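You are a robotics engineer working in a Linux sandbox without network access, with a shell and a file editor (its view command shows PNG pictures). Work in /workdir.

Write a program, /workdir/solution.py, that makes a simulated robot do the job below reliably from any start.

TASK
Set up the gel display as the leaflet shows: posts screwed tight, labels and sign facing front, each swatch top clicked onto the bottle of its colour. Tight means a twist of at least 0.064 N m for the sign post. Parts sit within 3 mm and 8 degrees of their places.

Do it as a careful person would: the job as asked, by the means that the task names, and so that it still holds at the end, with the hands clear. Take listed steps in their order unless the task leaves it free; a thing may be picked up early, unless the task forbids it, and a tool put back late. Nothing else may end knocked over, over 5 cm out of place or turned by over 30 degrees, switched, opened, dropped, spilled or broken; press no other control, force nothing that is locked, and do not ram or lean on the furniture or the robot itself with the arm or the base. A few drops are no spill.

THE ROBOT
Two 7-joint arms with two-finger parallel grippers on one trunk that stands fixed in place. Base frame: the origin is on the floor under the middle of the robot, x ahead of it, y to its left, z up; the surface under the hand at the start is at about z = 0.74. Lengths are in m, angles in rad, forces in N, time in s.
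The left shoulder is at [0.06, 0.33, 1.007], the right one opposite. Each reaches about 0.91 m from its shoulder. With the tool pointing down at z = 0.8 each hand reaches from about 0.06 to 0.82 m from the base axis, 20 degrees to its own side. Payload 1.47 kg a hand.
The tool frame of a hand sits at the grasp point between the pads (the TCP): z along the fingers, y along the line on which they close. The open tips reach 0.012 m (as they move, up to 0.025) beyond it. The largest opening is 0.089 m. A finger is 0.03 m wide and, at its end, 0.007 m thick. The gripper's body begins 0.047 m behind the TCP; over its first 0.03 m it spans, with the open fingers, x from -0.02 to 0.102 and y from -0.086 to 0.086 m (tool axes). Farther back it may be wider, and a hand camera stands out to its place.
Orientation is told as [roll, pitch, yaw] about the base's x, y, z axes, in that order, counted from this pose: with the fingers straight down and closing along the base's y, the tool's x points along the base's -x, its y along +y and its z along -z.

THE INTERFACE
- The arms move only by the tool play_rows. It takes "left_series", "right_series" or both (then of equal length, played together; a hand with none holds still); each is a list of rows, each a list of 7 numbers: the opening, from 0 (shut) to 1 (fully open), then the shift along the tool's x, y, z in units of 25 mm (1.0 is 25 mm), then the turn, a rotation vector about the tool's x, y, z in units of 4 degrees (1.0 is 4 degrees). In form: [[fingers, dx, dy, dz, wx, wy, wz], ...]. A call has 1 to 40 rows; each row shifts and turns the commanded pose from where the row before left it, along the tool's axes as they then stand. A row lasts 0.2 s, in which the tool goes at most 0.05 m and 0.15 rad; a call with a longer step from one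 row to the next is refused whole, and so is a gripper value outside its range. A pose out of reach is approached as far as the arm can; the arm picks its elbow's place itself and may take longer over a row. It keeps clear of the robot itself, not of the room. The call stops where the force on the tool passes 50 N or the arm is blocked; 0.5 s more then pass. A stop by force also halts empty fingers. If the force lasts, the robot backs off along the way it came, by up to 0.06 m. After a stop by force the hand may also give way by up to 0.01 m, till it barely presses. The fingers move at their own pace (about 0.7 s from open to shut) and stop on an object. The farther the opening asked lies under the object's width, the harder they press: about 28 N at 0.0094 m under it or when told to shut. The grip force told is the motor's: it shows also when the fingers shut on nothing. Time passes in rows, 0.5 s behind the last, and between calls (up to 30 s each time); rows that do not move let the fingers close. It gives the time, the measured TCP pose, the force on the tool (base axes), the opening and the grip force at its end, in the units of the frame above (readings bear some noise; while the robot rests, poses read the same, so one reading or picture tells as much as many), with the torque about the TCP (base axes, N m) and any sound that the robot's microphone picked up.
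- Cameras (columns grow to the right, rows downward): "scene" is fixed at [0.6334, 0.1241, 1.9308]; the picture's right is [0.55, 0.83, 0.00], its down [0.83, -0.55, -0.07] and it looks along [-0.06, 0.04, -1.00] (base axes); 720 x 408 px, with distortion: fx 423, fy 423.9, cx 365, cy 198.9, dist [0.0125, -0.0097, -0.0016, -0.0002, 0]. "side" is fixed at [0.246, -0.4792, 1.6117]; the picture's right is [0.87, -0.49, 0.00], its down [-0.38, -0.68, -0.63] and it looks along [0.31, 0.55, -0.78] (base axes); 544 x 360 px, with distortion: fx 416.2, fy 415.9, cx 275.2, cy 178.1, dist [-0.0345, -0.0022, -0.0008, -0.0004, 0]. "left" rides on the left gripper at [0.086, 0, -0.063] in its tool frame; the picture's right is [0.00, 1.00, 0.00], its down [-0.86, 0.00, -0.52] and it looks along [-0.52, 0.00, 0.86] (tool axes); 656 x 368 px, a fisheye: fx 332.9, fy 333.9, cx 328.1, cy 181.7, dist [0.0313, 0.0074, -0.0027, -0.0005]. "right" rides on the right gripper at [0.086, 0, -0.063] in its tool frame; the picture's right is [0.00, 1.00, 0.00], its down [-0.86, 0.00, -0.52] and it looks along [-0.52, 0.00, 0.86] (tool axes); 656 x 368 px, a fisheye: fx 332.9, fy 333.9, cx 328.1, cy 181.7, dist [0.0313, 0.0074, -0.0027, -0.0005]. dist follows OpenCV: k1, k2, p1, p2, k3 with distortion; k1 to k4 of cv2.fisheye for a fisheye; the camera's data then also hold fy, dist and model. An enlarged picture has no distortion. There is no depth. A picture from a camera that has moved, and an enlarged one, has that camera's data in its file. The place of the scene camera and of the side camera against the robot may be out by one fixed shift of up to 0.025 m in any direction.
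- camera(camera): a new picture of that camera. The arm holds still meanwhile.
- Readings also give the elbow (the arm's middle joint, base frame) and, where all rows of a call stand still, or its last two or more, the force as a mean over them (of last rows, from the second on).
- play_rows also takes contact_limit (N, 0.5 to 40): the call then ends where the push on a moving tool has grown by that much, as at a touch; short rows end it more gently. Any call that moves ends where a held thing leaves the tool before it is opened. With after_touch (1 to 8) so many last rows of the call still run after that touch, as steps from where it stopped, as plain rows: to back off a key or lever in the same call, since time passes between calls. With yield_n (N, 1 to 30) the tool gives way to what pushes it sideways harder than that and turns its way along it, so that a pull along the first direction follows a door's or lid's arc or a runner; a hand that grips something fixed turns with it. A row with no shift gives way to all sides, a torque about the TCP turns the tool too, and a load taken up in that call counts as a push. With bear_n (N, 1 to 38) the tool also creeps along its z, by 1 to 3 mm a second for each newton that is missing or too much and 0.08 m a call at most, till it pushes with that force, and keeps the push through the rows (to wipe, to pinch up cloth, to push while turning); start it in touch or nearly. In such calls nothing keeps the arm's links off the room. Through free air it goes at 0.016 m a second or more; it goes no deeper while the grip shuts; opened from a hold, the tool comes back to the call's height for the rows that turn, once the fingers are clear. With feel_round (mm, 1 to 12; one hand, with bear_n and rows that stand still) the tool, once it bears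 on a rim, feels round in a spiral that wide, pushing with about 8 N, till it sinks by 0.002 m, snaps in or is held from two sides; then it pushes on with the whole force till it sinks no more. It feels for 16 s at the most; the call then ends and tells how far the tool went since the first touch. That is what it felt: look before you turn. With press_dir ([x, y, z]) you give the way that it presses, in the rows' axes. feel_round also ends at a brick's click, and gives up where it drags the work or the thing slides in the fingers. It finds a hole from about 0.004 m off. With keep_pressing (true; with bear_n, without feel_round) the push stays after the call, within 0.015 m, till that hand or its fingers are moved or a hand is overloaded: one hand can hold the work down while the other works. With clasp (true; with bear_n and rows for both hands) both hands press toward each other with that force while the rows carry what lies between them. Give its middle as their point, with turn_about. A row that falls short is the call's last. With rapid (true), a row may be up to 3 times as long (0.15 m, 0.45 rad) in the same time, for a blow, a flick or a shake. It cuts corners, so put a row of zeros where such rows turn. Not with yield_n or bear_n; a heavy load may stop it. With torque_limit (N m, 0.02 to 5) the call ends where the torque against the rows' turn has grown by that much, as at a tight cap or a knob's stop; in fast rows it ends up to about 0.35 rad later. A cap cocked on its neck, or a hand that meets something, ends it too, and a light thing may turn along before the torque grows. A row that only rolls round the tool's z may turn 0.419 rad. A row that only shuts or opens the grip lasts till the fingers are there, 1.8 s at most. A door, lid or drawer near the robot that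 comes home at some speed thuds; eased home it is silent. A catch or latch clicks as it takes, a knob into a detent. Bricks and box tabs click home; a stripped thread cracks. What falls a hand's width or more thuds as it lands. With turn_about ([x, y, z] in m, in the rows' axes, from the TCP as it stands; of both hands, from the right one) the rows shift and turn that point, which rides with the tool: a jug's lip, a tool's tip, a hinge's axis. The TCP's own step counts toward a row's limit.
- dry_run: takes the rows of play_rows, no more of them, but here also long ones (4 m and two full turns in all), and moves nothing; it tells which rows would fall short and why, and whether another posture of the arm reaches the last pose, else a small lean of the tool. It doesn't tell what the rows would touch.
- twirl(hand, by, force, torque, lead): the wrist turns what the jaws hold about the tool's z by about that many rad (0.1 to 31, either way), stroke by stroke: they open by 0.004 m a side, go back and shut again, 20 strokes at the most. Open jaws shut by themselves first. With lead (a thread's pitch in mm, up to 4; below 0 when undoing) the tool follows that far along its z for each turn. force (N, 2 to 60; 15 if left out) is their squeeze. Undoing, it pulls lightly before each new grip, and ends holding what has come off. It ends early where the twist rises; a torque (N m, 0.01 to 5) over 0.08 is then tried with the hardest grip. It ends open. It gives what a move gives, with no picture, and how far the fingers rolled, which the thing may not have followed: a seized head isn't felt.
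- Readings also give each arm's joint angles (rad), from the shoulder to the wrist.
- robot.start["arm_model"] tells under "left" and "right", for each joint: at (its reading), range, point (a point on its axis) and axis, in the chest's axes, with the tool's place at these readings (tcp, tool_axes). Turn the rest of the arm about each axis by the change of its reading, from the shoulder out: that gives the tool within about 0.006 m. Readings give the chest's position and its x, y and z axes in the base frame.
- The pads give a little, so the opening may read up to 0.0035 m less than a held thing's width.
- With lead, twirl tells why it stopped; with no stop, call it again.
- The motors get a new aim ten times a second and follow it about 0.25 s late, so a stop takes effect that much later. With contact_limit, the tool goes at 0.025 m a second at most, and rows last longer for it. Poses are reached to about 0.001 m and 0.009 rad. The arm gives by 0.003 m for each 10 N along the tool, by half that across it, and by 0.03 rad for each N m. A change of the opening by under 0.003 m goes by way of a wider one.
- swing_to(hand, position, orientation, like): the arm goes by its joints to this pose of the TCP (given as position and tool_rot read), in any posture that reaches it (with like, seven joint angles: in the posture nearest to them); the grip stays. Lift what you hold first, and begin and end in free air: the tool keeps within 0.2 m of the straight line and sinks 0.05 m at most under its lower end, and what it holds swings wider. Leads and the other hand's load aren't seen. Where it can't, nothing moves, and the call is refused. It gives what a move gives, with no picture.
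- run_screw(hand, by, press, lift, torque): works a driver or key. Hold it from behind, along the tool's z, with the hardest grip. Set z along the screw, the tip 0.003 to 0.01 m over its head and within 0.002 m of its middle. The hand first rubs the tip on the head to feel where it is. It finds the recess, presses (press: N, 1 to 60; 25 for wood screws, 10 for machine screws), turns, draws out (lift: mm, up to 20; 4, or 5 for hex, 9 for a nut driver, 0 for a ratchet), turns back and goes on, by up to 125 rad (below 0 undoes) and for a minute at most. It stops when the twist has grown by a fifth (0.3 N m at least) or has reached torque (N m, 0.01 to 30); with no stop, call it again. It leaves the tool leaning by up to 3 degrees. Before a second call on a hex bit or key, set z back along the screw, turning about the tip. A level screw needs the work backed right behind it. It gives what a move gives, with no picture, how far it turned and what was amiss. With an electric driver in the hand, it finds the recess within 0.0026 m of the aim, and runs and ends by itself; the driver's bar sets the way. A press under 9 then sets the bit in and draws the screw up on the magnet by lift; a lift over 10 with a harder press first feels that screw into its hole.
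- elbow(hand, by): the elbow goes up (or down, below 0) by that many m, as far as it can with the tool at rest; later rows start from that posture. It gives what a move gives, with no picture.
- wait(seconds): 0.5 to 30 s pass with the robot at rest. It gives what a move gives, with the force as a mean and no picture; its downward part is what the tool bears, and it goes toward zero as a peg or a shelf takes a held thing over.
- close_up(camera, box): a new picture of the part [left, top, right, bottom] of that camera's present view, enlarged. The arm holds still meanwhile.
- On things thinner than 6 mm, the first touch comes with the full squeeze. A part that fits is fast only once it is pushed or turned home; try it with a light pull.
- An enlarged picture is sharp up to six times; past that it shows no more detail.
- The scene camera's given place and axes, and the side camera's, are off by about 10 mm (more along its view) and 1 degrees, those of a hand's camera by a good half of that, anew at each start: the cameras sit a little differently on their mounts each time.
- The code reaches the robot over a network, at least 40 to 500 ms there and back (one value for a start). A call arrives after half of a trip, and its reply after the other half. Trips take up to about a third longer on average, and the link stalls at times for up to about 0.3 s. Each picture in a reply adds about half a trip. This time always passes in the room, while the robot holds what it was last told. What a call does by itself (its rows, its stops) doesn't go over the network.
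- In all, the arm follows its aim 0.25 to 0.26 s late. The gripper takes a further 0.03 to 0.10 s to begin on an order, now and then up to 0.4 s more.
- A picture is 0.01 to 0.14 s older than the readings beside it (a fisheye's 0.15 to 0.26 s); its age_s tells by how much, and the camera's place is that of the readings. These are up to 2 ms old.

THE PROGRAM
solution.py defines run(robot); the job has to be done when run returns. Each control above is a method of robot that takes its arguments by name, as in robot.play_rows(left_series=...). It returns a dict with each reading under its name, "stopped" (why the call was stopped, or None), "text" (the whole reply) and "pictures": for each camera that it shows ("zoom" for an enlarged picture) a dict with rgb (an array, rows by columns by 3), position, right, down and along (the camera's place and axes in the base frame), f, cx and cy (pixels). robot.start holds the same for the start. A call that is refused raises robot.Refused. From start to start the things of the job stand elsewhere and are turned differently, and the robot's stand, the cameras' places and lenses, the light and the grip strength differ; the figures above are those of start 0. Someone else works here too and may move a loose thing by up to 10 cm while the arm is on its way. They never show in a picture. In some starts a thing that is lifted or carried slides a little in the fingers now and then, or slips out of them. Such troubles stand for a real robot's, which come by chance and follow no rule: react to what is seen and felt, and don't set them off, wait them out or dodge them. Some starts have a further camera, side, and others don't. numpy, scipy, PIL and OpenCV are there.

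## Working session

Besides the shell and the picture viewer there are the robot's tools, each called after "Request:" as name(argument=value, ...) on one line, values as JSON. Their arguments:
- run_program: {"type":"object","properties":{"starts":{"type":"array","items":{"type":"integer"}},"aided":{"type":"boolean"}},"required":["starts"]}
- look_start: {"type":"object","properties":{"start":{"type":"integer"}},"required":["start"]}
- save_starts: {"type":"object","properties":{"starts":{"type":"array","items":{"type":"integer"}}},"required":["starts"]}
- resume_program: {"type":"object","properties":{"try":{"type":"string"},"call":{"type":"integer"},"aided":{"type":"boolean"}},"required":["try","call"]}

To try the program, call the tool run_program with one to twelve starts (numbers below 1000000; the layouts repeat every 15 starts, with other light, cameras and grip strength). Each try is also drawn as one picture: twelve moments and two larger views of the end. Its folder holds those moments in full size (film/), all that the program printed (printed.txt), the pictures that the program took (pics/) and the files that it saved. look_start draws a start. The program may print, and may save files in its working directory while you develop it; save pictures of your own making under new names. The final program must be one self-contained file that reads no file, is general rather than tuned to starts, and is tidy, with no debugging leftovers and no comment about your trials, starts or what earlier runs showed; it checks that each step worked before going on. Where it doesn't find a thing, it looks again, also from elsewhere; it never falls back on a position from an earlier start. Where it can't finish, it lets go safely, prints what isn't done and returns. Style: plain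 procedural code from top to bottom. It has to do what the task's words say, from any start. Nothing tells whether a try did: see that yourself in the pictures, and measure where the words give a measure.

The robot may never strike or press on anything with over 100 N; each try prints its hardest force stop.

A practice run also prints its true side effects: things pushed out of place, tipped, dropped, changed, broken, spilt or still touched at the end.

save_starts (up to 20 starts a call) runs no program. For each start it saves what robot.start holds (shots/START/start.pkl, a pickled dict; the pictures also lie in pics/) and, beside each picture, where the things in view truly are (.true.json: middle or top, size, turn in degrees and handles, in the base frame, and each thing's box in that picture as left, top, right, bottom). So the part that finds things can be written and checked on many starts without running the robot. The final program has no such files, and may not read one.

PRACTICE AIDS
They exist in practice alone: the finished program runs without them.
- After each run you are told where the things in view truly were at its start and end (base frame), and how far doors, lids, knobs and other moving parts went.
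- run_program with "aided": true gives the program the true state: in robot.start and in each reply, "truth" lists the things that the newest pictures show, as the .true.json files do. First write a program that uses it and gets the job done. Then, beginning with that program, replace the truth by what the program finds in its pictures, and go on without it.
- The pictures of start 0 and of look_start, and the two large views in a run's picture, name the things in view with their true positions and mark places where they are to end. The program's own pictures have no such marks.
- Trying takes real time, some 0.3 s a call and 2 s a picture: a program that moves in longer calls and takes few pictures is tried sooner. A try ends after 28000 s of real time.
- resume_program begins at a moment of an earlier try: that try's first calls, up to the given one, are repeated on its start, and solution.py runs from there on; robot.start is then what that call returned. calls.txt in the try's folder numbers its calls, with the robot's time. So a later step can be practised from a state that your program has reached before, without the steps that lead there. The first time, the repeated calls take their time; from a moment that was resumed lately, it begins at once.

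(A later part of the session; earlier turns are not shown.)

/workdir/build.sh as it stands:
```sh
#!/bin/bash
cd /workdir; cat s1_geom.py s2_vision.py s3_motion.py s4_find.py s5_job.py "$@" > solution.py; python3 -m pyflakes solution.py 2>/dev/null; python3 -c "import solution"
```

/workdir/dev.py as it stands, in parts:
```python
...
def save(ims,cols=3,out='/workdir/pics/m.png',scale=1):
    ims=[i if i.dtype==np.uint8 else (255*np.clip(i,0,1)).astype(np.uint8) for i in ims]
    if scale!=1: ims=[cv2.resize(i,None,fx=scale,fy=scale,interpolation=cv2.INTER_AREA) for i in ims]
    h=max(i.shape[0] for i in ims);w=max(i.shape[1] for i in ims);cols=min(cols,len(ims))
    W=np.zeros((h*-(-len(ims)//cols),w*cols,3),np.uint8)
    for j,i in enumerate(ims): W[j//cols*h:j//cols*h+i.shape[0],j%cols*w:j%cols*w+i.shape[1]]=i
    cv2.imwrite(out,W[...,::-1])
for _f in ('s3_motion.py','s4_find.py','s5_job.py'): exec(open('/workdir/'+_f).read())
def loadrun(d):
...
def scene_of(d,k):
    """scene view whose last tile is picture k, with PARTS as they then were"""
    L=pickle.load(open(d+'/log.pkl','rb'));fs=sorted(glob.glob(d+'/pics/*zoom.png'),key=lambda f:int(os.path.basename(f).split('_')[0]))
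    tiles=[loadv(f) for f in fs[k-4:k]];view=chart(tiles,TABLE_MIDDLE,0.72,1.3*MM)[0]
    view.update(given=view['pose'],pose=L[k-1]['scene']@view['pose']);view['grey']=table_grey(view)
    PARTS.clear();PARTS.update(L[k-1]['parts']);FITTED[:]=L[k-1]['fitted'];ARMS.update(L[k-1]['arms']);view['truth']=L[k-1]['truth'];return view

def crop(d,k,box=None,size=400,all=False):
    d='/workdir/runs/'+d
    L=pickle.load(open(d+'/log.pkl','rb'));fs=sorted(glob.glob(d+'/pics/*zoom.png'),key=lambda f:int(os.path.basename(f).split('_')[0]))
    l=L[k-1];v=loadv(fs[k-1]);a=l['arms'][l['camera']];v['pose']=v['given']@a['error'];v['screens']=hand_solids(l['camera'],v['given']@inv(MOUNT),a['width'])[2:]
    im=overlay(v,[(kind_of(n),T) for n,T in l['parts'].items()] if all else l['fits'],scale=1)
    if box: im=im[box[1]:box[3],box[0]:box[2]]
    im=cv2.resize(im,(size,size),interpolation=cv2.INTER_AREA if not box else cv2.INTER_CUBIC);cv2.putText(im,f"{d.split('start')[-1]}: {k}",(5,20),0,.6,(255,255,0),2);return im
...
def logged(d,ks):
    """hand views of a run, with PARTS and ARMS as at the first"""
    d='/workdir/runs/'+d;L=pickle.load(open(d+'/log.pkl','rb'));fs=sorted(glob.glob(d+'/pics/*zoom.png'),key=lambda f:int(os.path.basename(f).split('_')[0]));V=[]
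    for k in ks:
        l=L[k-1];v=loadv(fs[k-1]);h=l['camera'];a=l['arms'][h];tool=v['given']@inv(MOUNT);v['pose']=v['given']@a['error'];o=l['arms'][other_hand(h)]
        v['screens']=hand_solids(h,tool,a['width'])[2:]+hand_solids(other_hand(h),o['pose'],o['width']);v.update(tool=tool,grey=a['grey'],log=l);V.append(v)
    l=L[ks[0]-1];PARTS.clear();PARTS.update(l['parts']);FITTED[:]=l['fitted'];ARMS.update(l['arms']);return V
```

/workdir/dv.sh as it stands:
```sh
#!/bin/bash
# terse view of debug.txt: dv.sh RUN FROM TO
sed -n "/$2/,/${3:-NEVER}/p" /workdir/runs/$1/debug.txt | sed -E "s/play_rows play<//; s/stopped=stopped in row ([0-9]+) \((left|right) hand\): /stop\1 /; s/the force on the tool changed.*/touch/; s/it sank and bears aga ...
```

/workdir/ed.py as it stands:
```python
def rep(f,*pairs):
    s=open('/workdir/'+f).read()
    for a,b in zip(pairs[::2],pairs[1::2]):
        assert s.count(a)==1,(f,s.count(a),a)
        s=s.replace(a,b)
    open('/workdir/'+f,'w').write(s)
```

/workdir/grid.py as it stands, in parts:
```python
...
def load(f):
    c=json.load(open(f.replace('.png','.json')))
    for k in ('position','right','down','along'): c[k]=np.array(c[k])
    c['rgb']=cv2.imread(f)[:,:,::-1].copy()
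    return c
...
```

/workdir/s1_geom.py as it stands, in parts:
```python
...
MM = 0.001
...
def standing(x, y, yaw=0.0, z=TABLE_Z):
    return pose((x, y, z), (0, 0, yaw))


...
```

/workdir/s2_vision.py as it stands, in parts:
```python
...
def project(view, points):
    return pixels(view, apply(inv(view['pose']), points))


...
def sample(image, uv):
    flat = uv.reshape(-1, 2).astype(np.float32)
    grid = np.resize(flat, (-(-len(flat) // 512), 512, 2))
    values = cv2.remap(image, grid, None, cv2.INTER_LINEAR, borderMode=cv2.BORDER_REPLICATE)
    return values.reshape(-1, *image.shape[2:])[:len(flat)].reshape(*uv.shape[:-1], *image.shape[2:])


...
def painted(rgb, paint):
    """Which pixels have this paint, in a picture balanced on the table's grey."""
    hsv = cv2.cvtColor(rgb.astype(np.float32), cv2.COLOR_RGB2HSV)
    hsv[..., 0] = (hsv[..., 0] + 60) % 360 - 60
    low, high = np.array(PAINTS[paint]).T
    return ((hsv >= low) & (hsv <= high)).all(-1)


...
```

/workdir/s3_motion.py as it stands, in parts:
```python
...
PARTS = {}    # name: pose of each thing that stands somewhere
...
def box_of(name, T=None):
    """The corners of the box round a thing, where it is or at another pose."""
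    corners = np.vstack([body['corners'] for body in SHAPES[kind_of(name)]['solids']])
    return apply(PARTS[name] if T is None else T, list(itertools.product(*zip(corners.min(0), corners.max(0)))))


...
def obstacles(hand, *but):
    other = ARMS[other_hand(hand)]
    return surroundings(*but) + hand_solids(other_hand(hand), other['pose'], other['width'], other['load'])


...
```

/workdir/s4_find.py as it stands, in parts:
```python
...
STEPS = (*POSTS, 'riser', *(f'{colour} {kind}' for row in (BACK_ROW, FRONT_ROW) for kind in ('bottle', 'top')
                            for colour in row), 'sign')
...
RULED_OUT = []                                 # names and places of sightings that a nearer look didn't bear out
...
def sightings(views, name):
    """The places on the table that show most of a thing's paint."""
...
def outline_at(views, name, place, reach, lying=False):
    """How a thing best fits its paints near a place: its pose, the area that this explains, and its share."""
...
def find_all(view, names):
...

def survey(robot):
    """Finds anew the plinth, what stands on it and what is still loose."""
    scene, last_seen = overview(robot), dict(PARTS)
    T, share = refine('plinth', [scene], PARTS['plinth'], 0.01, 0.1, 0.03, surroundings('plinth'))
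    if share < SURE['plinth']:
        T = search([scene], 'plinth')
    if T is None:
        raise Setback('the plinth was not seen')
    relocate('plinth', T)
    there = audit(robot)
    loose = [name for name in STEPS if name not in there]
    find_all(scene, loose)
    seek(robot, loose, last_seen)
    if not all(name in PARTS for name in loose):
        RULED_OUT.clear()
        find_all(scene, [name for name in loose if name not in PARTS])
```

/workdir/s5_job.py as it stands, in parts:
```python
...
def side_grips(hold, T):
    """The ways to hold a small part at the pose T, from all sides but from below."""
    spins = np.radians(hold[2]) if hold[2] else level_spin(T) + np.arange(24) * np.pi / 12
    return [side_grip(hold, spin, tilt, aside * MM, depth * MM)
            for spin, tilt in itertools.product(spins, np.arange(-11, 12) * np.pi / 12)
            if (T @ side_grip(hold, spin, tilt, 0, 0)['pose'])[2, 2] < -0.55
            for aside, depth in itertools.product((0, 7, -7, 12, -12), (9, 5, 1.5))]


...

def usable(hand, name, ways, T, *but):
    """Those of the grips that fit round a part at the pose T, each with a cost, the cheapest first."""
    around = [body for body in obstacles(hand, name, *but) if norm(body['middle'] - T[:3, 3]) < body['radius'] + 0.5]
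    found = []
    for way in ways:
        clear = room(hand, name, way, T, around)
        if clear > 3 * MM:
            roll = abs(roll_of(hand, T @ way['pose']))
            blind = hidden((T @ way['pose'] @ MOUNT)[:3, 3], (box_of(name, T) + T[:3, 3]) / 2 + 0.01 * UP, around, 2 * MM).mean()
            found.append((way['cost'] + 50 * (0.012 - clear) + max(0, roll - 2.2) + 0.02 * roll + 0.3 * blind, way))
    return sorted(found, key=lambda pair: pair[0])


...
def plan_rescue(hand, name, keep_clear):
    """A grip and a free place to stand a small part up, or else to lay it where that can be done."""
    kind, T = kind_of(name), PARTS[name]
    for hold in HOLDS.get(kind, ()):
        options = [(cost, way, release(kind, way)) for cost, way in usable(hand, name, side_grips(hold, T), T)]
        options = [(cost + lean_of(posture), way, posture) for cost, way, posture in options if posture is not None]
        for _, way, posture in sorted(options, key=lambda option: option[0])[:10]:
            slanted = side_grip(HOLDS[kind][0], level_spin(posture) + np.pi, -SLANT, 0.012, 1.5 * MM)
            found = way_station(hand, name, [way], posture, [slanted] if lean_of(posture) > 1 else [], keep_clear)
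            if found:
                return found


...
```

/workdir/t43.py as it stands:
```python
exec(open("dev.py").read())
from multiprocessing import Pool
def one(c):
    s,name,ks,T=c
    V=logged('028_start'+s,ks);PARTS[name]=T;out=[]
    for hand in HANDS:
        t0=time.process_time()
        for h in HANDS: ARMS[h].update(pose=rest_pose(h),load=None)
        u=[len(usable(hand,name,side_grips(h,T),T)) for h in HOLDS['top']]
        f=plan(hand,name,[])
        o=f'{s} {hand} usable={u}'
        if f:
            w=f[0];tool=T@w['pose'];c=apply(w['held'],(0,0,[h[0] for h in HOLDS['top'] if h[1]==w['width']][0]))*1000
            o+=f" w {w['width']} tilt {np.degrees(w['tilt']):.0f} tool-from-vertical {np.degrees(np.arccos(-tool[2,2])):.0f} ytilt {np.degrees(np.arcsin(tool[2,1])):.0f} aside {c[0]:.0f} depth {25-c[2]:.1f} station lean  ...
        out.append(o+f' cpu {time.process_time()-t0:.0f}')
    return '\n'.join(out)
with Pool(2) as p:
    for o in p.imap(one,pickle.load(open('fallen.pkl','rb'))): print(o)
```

View /workdir/pics/m.png

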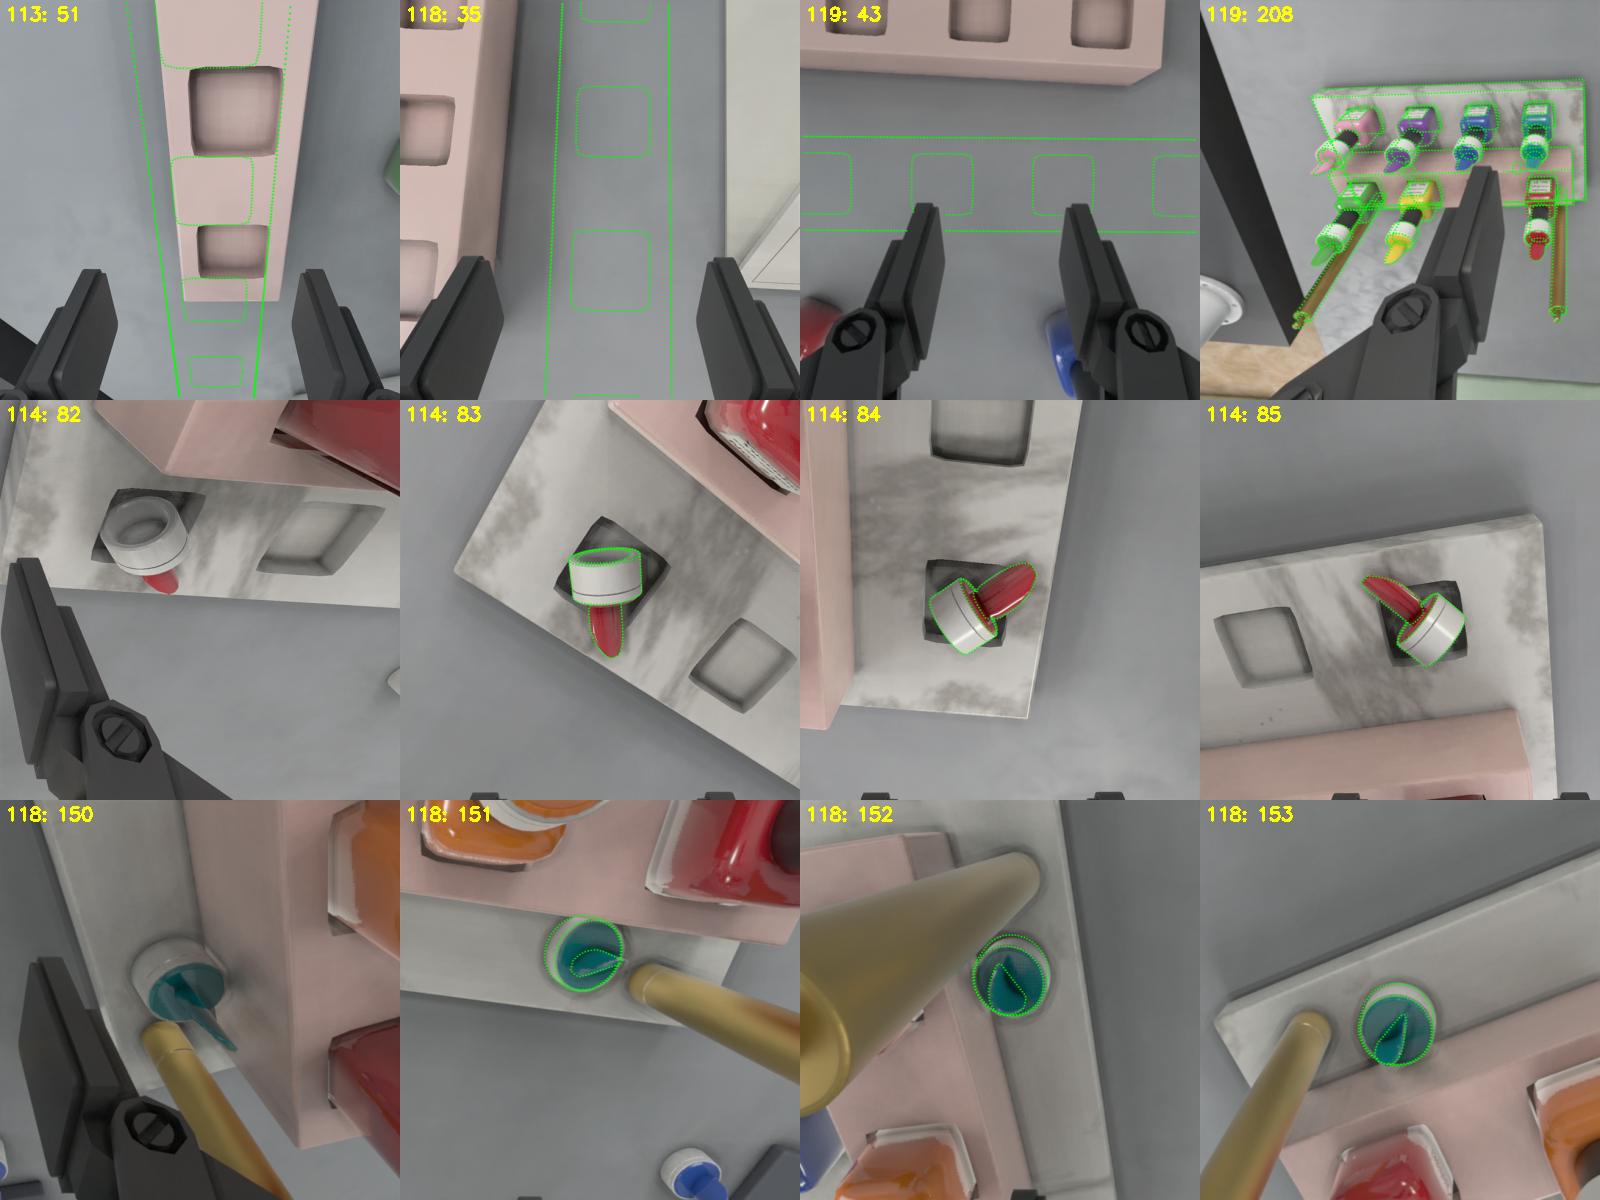

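```bash
cd /workdir && export OMP_NUM_THREADS=1 && cat > p7.py <<'EOF'
from ed import rep
rep('s5_job.py','''def usable(hand, name, ways, T, *but):''','''def usable(hand, name, ways, T, margin=3 * MM):''',
'''obstacles(hand, name, *but) if''','''obstacles(hand, name) if''','''        if clear > 3 * MM:''','''        if clear > margin:''',
'''side_grips(hold, T), T)]''','''side_grips(hold, T), T, MM)]''','''(9, 5, 1.5))]''','''(9, 5, 1.5, 0))]''')
EOF
grep -n "usable(" s5_job.py | cut -c1-140; python3 p7.py; cat > t46.py <<'EOF'
exec(open("dev.py").read())
R=pickle.load(open('fallen.pkl','rb'));R=[('028_start'+r[0],)+r[1:] for r in R if r[0] in('116','119')]
for s,name,ks in(('029_start114','red top',[83,84,85]),('029_start118','teal top',[151,152,153])):
    V=logged(s,ks);R.append((s,name,ks,V[-1]['log']['fits'][-1][1]))
pickle.dump(R,open('fallen2.pkl','wb'))
EOF
python3 t46.py; sed -e "s/fallen.pkl/fallen2.pkl/; s/'028_start'+s/s/; s/plan(hand,name,\[\])/plan_rescue(hand,name,())/; s/side_grips(h,T),T)/side_grips(h,T),T,MM)/" t43.py > t47.py; python3 t47.py; ./dv.sh 029_start116 'DROP' 'is not where' | grep -v "refine see_at\|refine audit\|elbow" | head -24 | cut -c1-140;  grep -B9 -m1 "SETBACK the yellow top is not" runs/029_start115/debug.txt | cut -c1-140
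```

```text
105:def usable(hand, name, ways, T, *but):
139:        if not onward or all(usable(hand, name, onward, swivelled(T, angle)) for angle in (-0.2, 0.2)):
141:                if usable(hand, name, [settled(way)], T):
162:        options = [(cost, way, release(kind, way)) for cost, way in usable(hand, name, side_grips(hold, T), T)]
178:    here = [] if leans(PARTS[name]) else usable(hand, name, grips(kind), PARTS[name])
180:              for goal in goals for more, _ in usable(hand, name, [settled(way)], goal)]
184:    onward = [way for goal in goals[:2] for _, way in usable(hand, name, upright, goal)[:8]]
203:        ways = usable(hand, name, [way for way in upright if kind_of(name) != 'post' or not way['tilt']], PARTS[name])
028_start116 left usable=[16, 0] w 0.024 tilt 105 tool-from-vertical 21 ytilt -0 aside 12 depth 1.5 station lean 90 hover 0 cpu 8
028_start116 right usable=[8, 0] w 0.024 tilt 105 tool-from-vertical 21 ytilt -0 aside 12 depth 1.5 station lean 90 hover 0 cpu 5
028_start119 left usable=[0, 0] cpu 11
028_start119 right usable=[0, 0] cpu 15
029_start114 left usable=[4, 0] w 0.024 tilt 75 tool-from-vertical 14 ytilt 0 aside -0 depth 0.0 station lean 30 hover 2 cpu 6
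029_start114 right usable=[8, 0] w 0.024 tilt 75 tool-from-vertical 14 ytilt 0 aside -0 depth 0.0 station lean 30 hover 2 cpu 9
029_start118 left usable=[0, 0] cpu 20
029_start118 right usable=[0, 0] cpu 22
 304 1031.4 DROP red top row 17 of 29 (-84.6 -38.4 162.0 y21.6 l0.3) thud 0.0002
 304 1031.4 SETBACK dropped move<travel<seat<fetch<work<carry_on<traced<attempt
 313 1044.1 refine survey plinth pic84 share 0.99 d [0.5 1.1 0. ] 0.1
 320 1063.7 AUDIT there 7 fitted 7
 320 1063.7 found missing ['blue top'] (451.7 31.0 740.0 y64.1 l0.0)
 323 1086.1 found missing ['blue top'] (451.7 31.0 740.0 y64.1 l0.0)
 327 1101.0 found missing [] (451.7 31.0 740.0 y64.1 l0.0)
 327 1101.0 ASIDE red top
 331 1120.3 refine measure_standing top pic90 share 0.86 d [ 0. -0. 0.] 0.0
 333 1126.6 refine measure_standing top pic91 share 0.82 d [ 0.1 -0.3 0. ] 0.0
 333 1126.6 refine measure_standing top pic91 share 0.93 d [-0. -0. 0.] 0.0
 333 1126.6 inspected red top (473.2 -69.4 761.8 y103.8 l0.0) true (473 -71 762 y103 l0)
 333 1126.6 close_on right red top cost 0 roll 0.58
 336 1133.5 refine close_on top pic92 share 0.94 d [-0.2 -0.2 0. ] 1.1
 337 1136.8 close_on<take_hold cl5 z 0.7888 F [0.7, 0.2, 0.4] w 0.0399
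 338 1138.4 width 0.0236 err [ 1.2 -0.8 0.4] lag [-0.9 -1. 1.2] [ 0.3 -0.2 0.8]
 340 1141.8 set_down (430.0 -290.0 740.0 y0.0 l0.0)
 342 1148.7 load pic93 share 0.83 d [ 0. 0.1 -0.7] 0.5 true-fit [ 1.7 -0.4 0.5]
 344 1151.5 lower<set_down cl2.0 z 0.792 F [-0.5, 0.5, 1.4] w 0.0236 stop2 touch
 347 1156.5 INSTALL red top
 356 1181.1 fallen pic97 share 0.91 (432.3 -292.2 763.8 y2.1 l45.8)
 356 1181.1 inspected red top (432.3 -292.2 763.8 y2.1 l45.8) true (431 -280 754 y3 l47)
 358 1200.6 rescue right w 0.024 tilt 0 -> (430.0 -290.0 744.2 y0.0 l0.0)
 358 1200.6 close_on right red top cost 14 roll 0.16
 352 1229.4   load pic95 share 0.92 d [-0.2  1.2 -0.3] 1.0 off 3.1 24.8 0.6 true-fit [-1.  -0.3  0.2]
 352 1229.4   refine seat bottle pic95 share 1.00 d [0.7 0.3 0. ] 0.1
 354 1234.9   play_rows play<lower<seat {'contact_limit': 3.0} z 0.8844 F [-0.1, 1.0, 0.7] w 0.0239 stopped=stopped in row 15 (right hand): 
 355 1236.8   play_rows play<press<seat {'bear_n': 10} z 0.8845 F [-1.6, 0.2, 10.4] w 0.0239
 356 1238.7   play_rows play<press<seat {'bear_n': 1} z 0.8846 F [0.6, 1.2, -0.1] w 0.0239
 359 1242.6   refine see_at_place top pic96 share 0.88 d [ 0.3 -0.   0. ] 3.1
 359 1242.6  done orange top (432.8 105.3 858.0 y-59.5 l0.0) true (432 105 858 y-54 l0)
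 359 1242.6 INSTALL yellow top
 368 1269.9   fallen pic100 share 0.00 False
 368 1269.9 SETBACK the yellow top is not where it was seen inspect<fetch<install<work<carry_on<traced<attempt<attempt
```

```bash
cd /workdir && export OMP_NUM_THREADS=1 && cat > t45.py <<'EOF'
exec(open("dev.py").read())
d='029_start116'
ims=[crop(d,k,all=k in(87,88,93)) for k in (87,88,93,94,95,96,97,98)]
save(ims,4)
L=pickle.load(open('runs/'+d+'/log.pkl','rb'))
for k in (80,87,88,89,93,97): print(k,L[k-1]['chain'][:3],{n:(T[:3,3]*1000).round().astype(int).tolist() for n,T in L[k-1]['parts'].items() if 'top' in n and n[:3] in('blu','red')}, L[k-1]['arms']['right']['pose'][:3,3])
EOF
python3 t45.py;  ./dv.sh 029_start116 'INSTALL red top' | grep -v "refine see_at\|refine audit\|elbow" | sed -n '28,50p' | cut -c1-140
```

```text
80 ['close_up', 'look', 'close_on'] {'red top': [544, -94, 740], 'blue top': [804, -269, 767]} [ 0.543 -0.095  0.81 ]
87 ['close_up', 'look', 'look_at'] {'blue top': [804, -269, 767], 'red top': [394, -45, 857]} [ 0.45  -0.059  0.981]
88 ['close_up', 'look', 'seek'] {'red top': [474, -69, 762]} [ 0.751 -0.201  1.028]
89 ['close_up', 'look', 'seek'] {'red top': [474, -69, 762]} [ 0.23 -0.56  1.02]
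93 ['close_up', 'look', 'fit_load'] {'blue top': [213, 505, 756]} [ 0.431 -0.292  0.793]
97 ['close_up', 'look', 'look_at'] {'blue top': [213, 505, 756], 'red top': [431, -289, 740]} [ 0.435 -0.264  0.864]
 342 1148.7 load pic93 share 0.83 d [ 0. 0.1 -0.7] 0.5 true-fit [ 1.7 -0.4 0.5]
 344 1151.5 lower<set_down cl2.0 z 0.792 F [-0.5, 0.5, 1.4] w 0.0236 stop2 touch
 347 1156.5 INSTALL red top
 356 1181.1 fallen pic97 share 0.91 (432.3 -292.2 763.8 y2.1 l45.8)
 356 1181.1 inspected red top (432.3 -292.2 763.8 y2.1 l45.8) true (431 -280 754 y3 l47)
 358 1200.6 rescue right w 0.024 tilt 0 -> (430.0 -290.0 744.2 y0.0 l0.0)
 358 1200.6 close_on right red top cost 14 roll 0.16
 362 1223.0 refine close_on top pic98 share 0.85 d [0.4 0.5 0. ] 0.0
 363 1226.5 close_on<take_hold cl5 z 0.7796 F [-0.7, -0.8, -0.7] w 0.0369
 364 1227.9 width 0.0234 err [0.3 0.5 1.5] lag [0.8 0.9 0.1] [ 0.8 0.7 -0.4]
 366 1231.3 set_down (430.0 -290.0 744.2 y0.0 l0.0)
 369 1236.2 load pic99 share 0.63 d [ 0.8 -0. -6.4] 5.1 true-fit [-3.1 1.6 2.4]
 371 1239.8 lower<set_down cl2.0 z 0.7864 F [0.2, -0.1, 0.8] w 0.023 stop2 touch
 382 1265.1 fallen pic103 share 0.94 (430.7 -297.7 763.6 y8.4 l46.7)
 382 1265.1 inspected red top (430.7 -297.7 763.6 y8.4 l46.7) true (427 -286 753 y7 l47)
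 384 1281.7 rescue right w 0.024 tilt 0 -> (430.0 -290.0 744.2 y0.0 l0.0)
 384 1281.7 close_on right red top cost 14 roll 0.08
 387 1299.5 refine close_on top pic104 share 0.84 d [-0.2 0.4 0. ] 0.0
 388 1302.9 close_on<take_hold cl5 z 0.7796 F [0.1, 0.6, 0.4] w 0.0364
 389 1304.5 width 0.0237 err [0.2 2.2 2.7] lag [-0.6 -1.3 1.1] [-0.9 -0.8 0.5]
 391 1307.9 set_down (430.0 -290.0 744.2 y0.0 l0.0)
 394 1313.5 load pic105 share 0.81 d [-4.3 0.2 -8.3] 24.3 true-fit [-2.4 0.1 1.5]
 396 1318.2 lower<set_down cl2.0 z 0.7864 F [-0.7, 0.2, 0.9] w 0.0232 stop2 touch
```

View /workdir/pics/m.png

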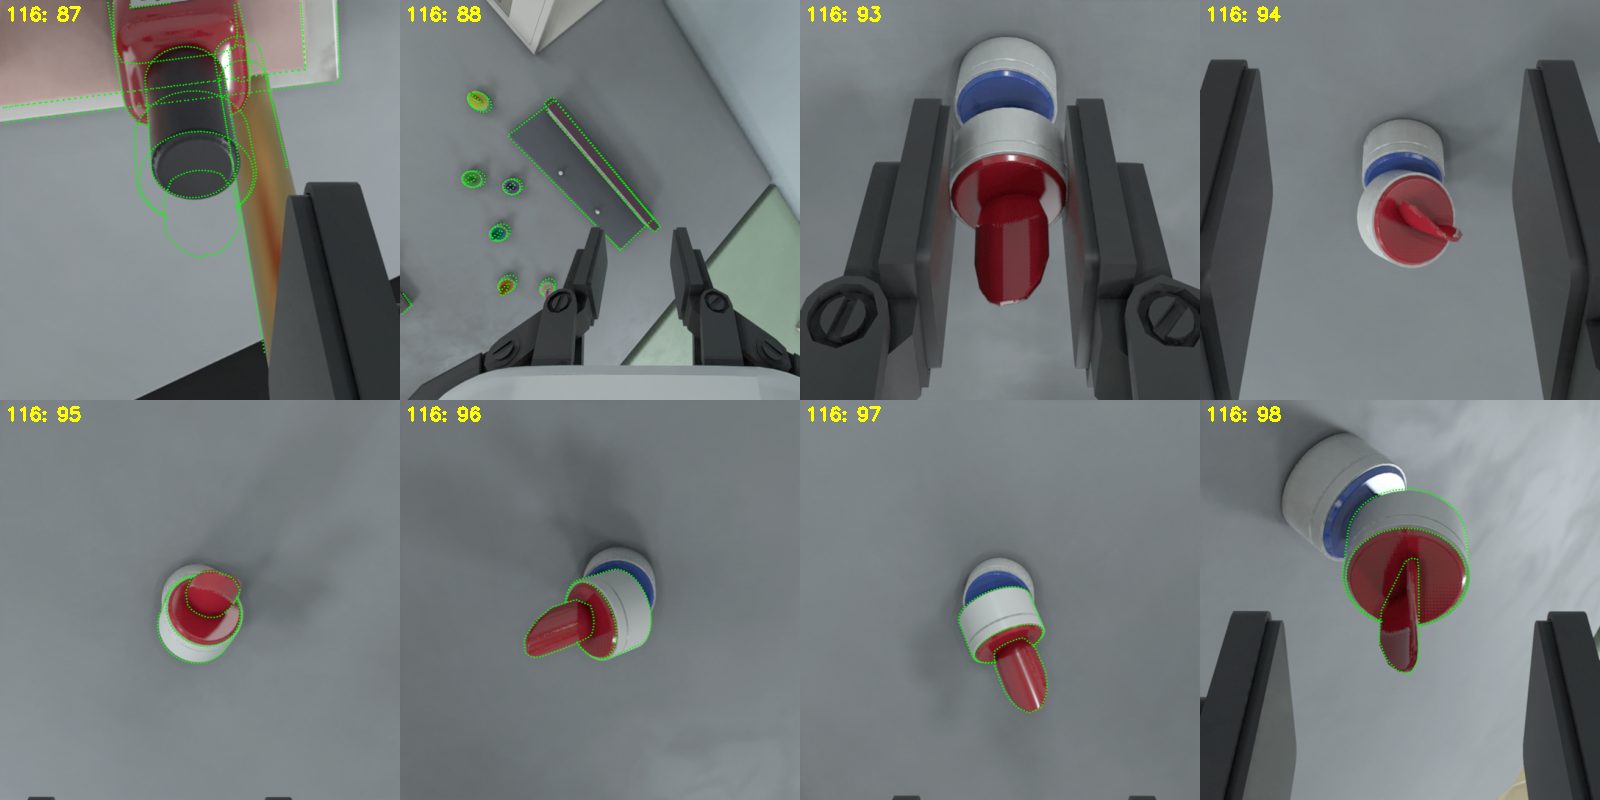

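```bash
cd /workdir && export OMP_NUM_THREADS=1 && grep -n "ASIDE\|found missing\|set_down" runs/029_start116/debug.txt | head -8 | cut -c1-120; cat > t45.py <<'EOF'
exec(open("dev.py").read())
d='runs/029_start116'
L=pickle.load(open(d+'/log.pkl','rb'));ks=[k+1 for k,l in enumerate(L) if l['camera']=='scene' and L[k+1]['camera']!='scene'][:3];print(ks)
ims=[]
for k in ks[1:]:
    v=scene_of(d,k);name='blue top';PARTS.pop(name,None)
    for p in sightings([v],name):
        T,a,s=outline_at([v],name,p,.03);T2,a2,s2=outline_at([v],name,p,.03,True);print(k,p[:2],round(s,2),round(s2,2))
    T,a,s=outline_at([v],name,np.array([.43,-.29,.74]),.03);print('at station',T[:3,3],s)
    u,w=project(v,np.array([.43,-.29,.76])).astype(int);c=v['rgb'][w-20:w+20,u-20:u+20]/v['grey']
    hsv=cv2.cvtColor(c.astype('f4'),cv2.COLOR_RGB2HSV);m=hsv[...,1]>.2;print(np.percentile(hsv[m],(10,50,90),axis=0).round(2).tolist(),m.sum(),painted(c,'blue').sum())
    ims+=[cv2.resize(v['rgb'],(600,600),interpolation=cv2.INTER_AREA),cv2.resize(v['rgb'][w-50:w+50,u-50:u+50],(600,600))]
save(ims[2:],2)
EOF
python3 t45.py
```

```text
3:  10   12.6 found missing [] (634.9 160.3 740.0 y88.5 l0.0)
4:  12   28.4 found missing [] (644.2 158.5 740.0 y90.1 l0.0)
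6:  12   28.4 found missing [] (644.2 158.5 740.0 y90.1 l0.0)
14:  35  128.7 found missing [] (633.8 151.8 740.0 y90.0 l0.0)
15:  35  128.7 ASIDE blue top
24:  47  187.1  set_down (430.0 -290.0 740.0 y0.0 l0.0)
26:  51  199.9   play_rows play<lower<set_down {'contact_limit': 2.0} z 0.7661 F [0.2, -0.3, 0.2] w 0.0234 stopped=stopp
40:  78  274.9 found missing [] (452.0 31.1 740.0 y64.0 l0.0)
[4, 24, 84]
at station [ 0.403 -0.279  0.74 ] 7.686363121480486e-08
[[226.38, 0.28, 0.71], [227.07, 0.62, 0.86], [228.18, 0.7, 0.99]] 25 21
at station [ 0.409 -0.302  0.74 ] 7.073229208976072e-08
[[224.92, 0.27, 0.67], [226.84, 0.63, 0.79], [227.9, 0.71, 0.92]] 25 21
```

View /workdir/pics/m.png

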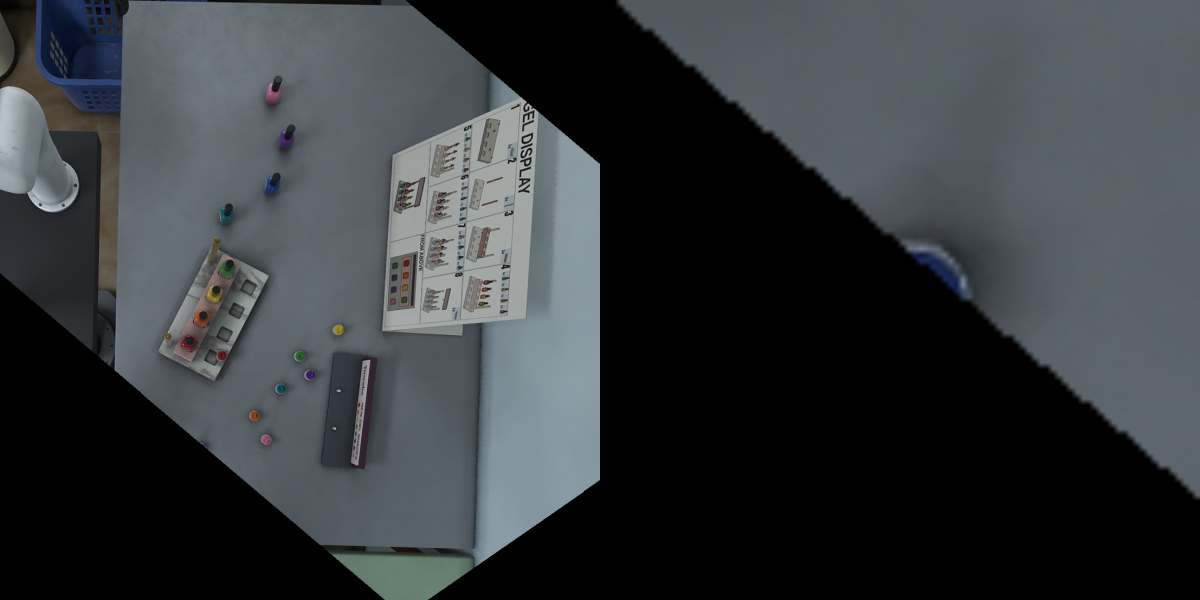

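```bash
cd /workdir && export OMP_NUM_THREADS=1 && cat > p8.py <<'EOF'
from ed import rep
rep('s4_find.py','''def survey(robot):''','''def out_of_view(scene, name):
    """Whether a part stands, for all that is known, where the scene camera doesn't see it."""
    if name not in PARTS or any(other == name for other, _ in RULED_OUT):
        return False
    return not sample(scene['rgb'], project(scene, box_of(name))).any(1).all()


def survey(robot):''',
'''    find_all(scene, loose)
''','''    find_all(scene, [name for name in loose if not out_of_view(scene, name)])
''')
EOF
python3 p8.py; python3 - <<'EOF'
exec(open("dev.py").read())
v=scene_of('runs/029_start116',84);PARTS['blue top']=standing(.43,-.29)
print([n for n in STEPS if out_of_view(v,n)])
EOF
./build.sh dbg.py; mkdir -p old/c8b; cp s?_*.py old/c8b
```

```text
['blue top']
```

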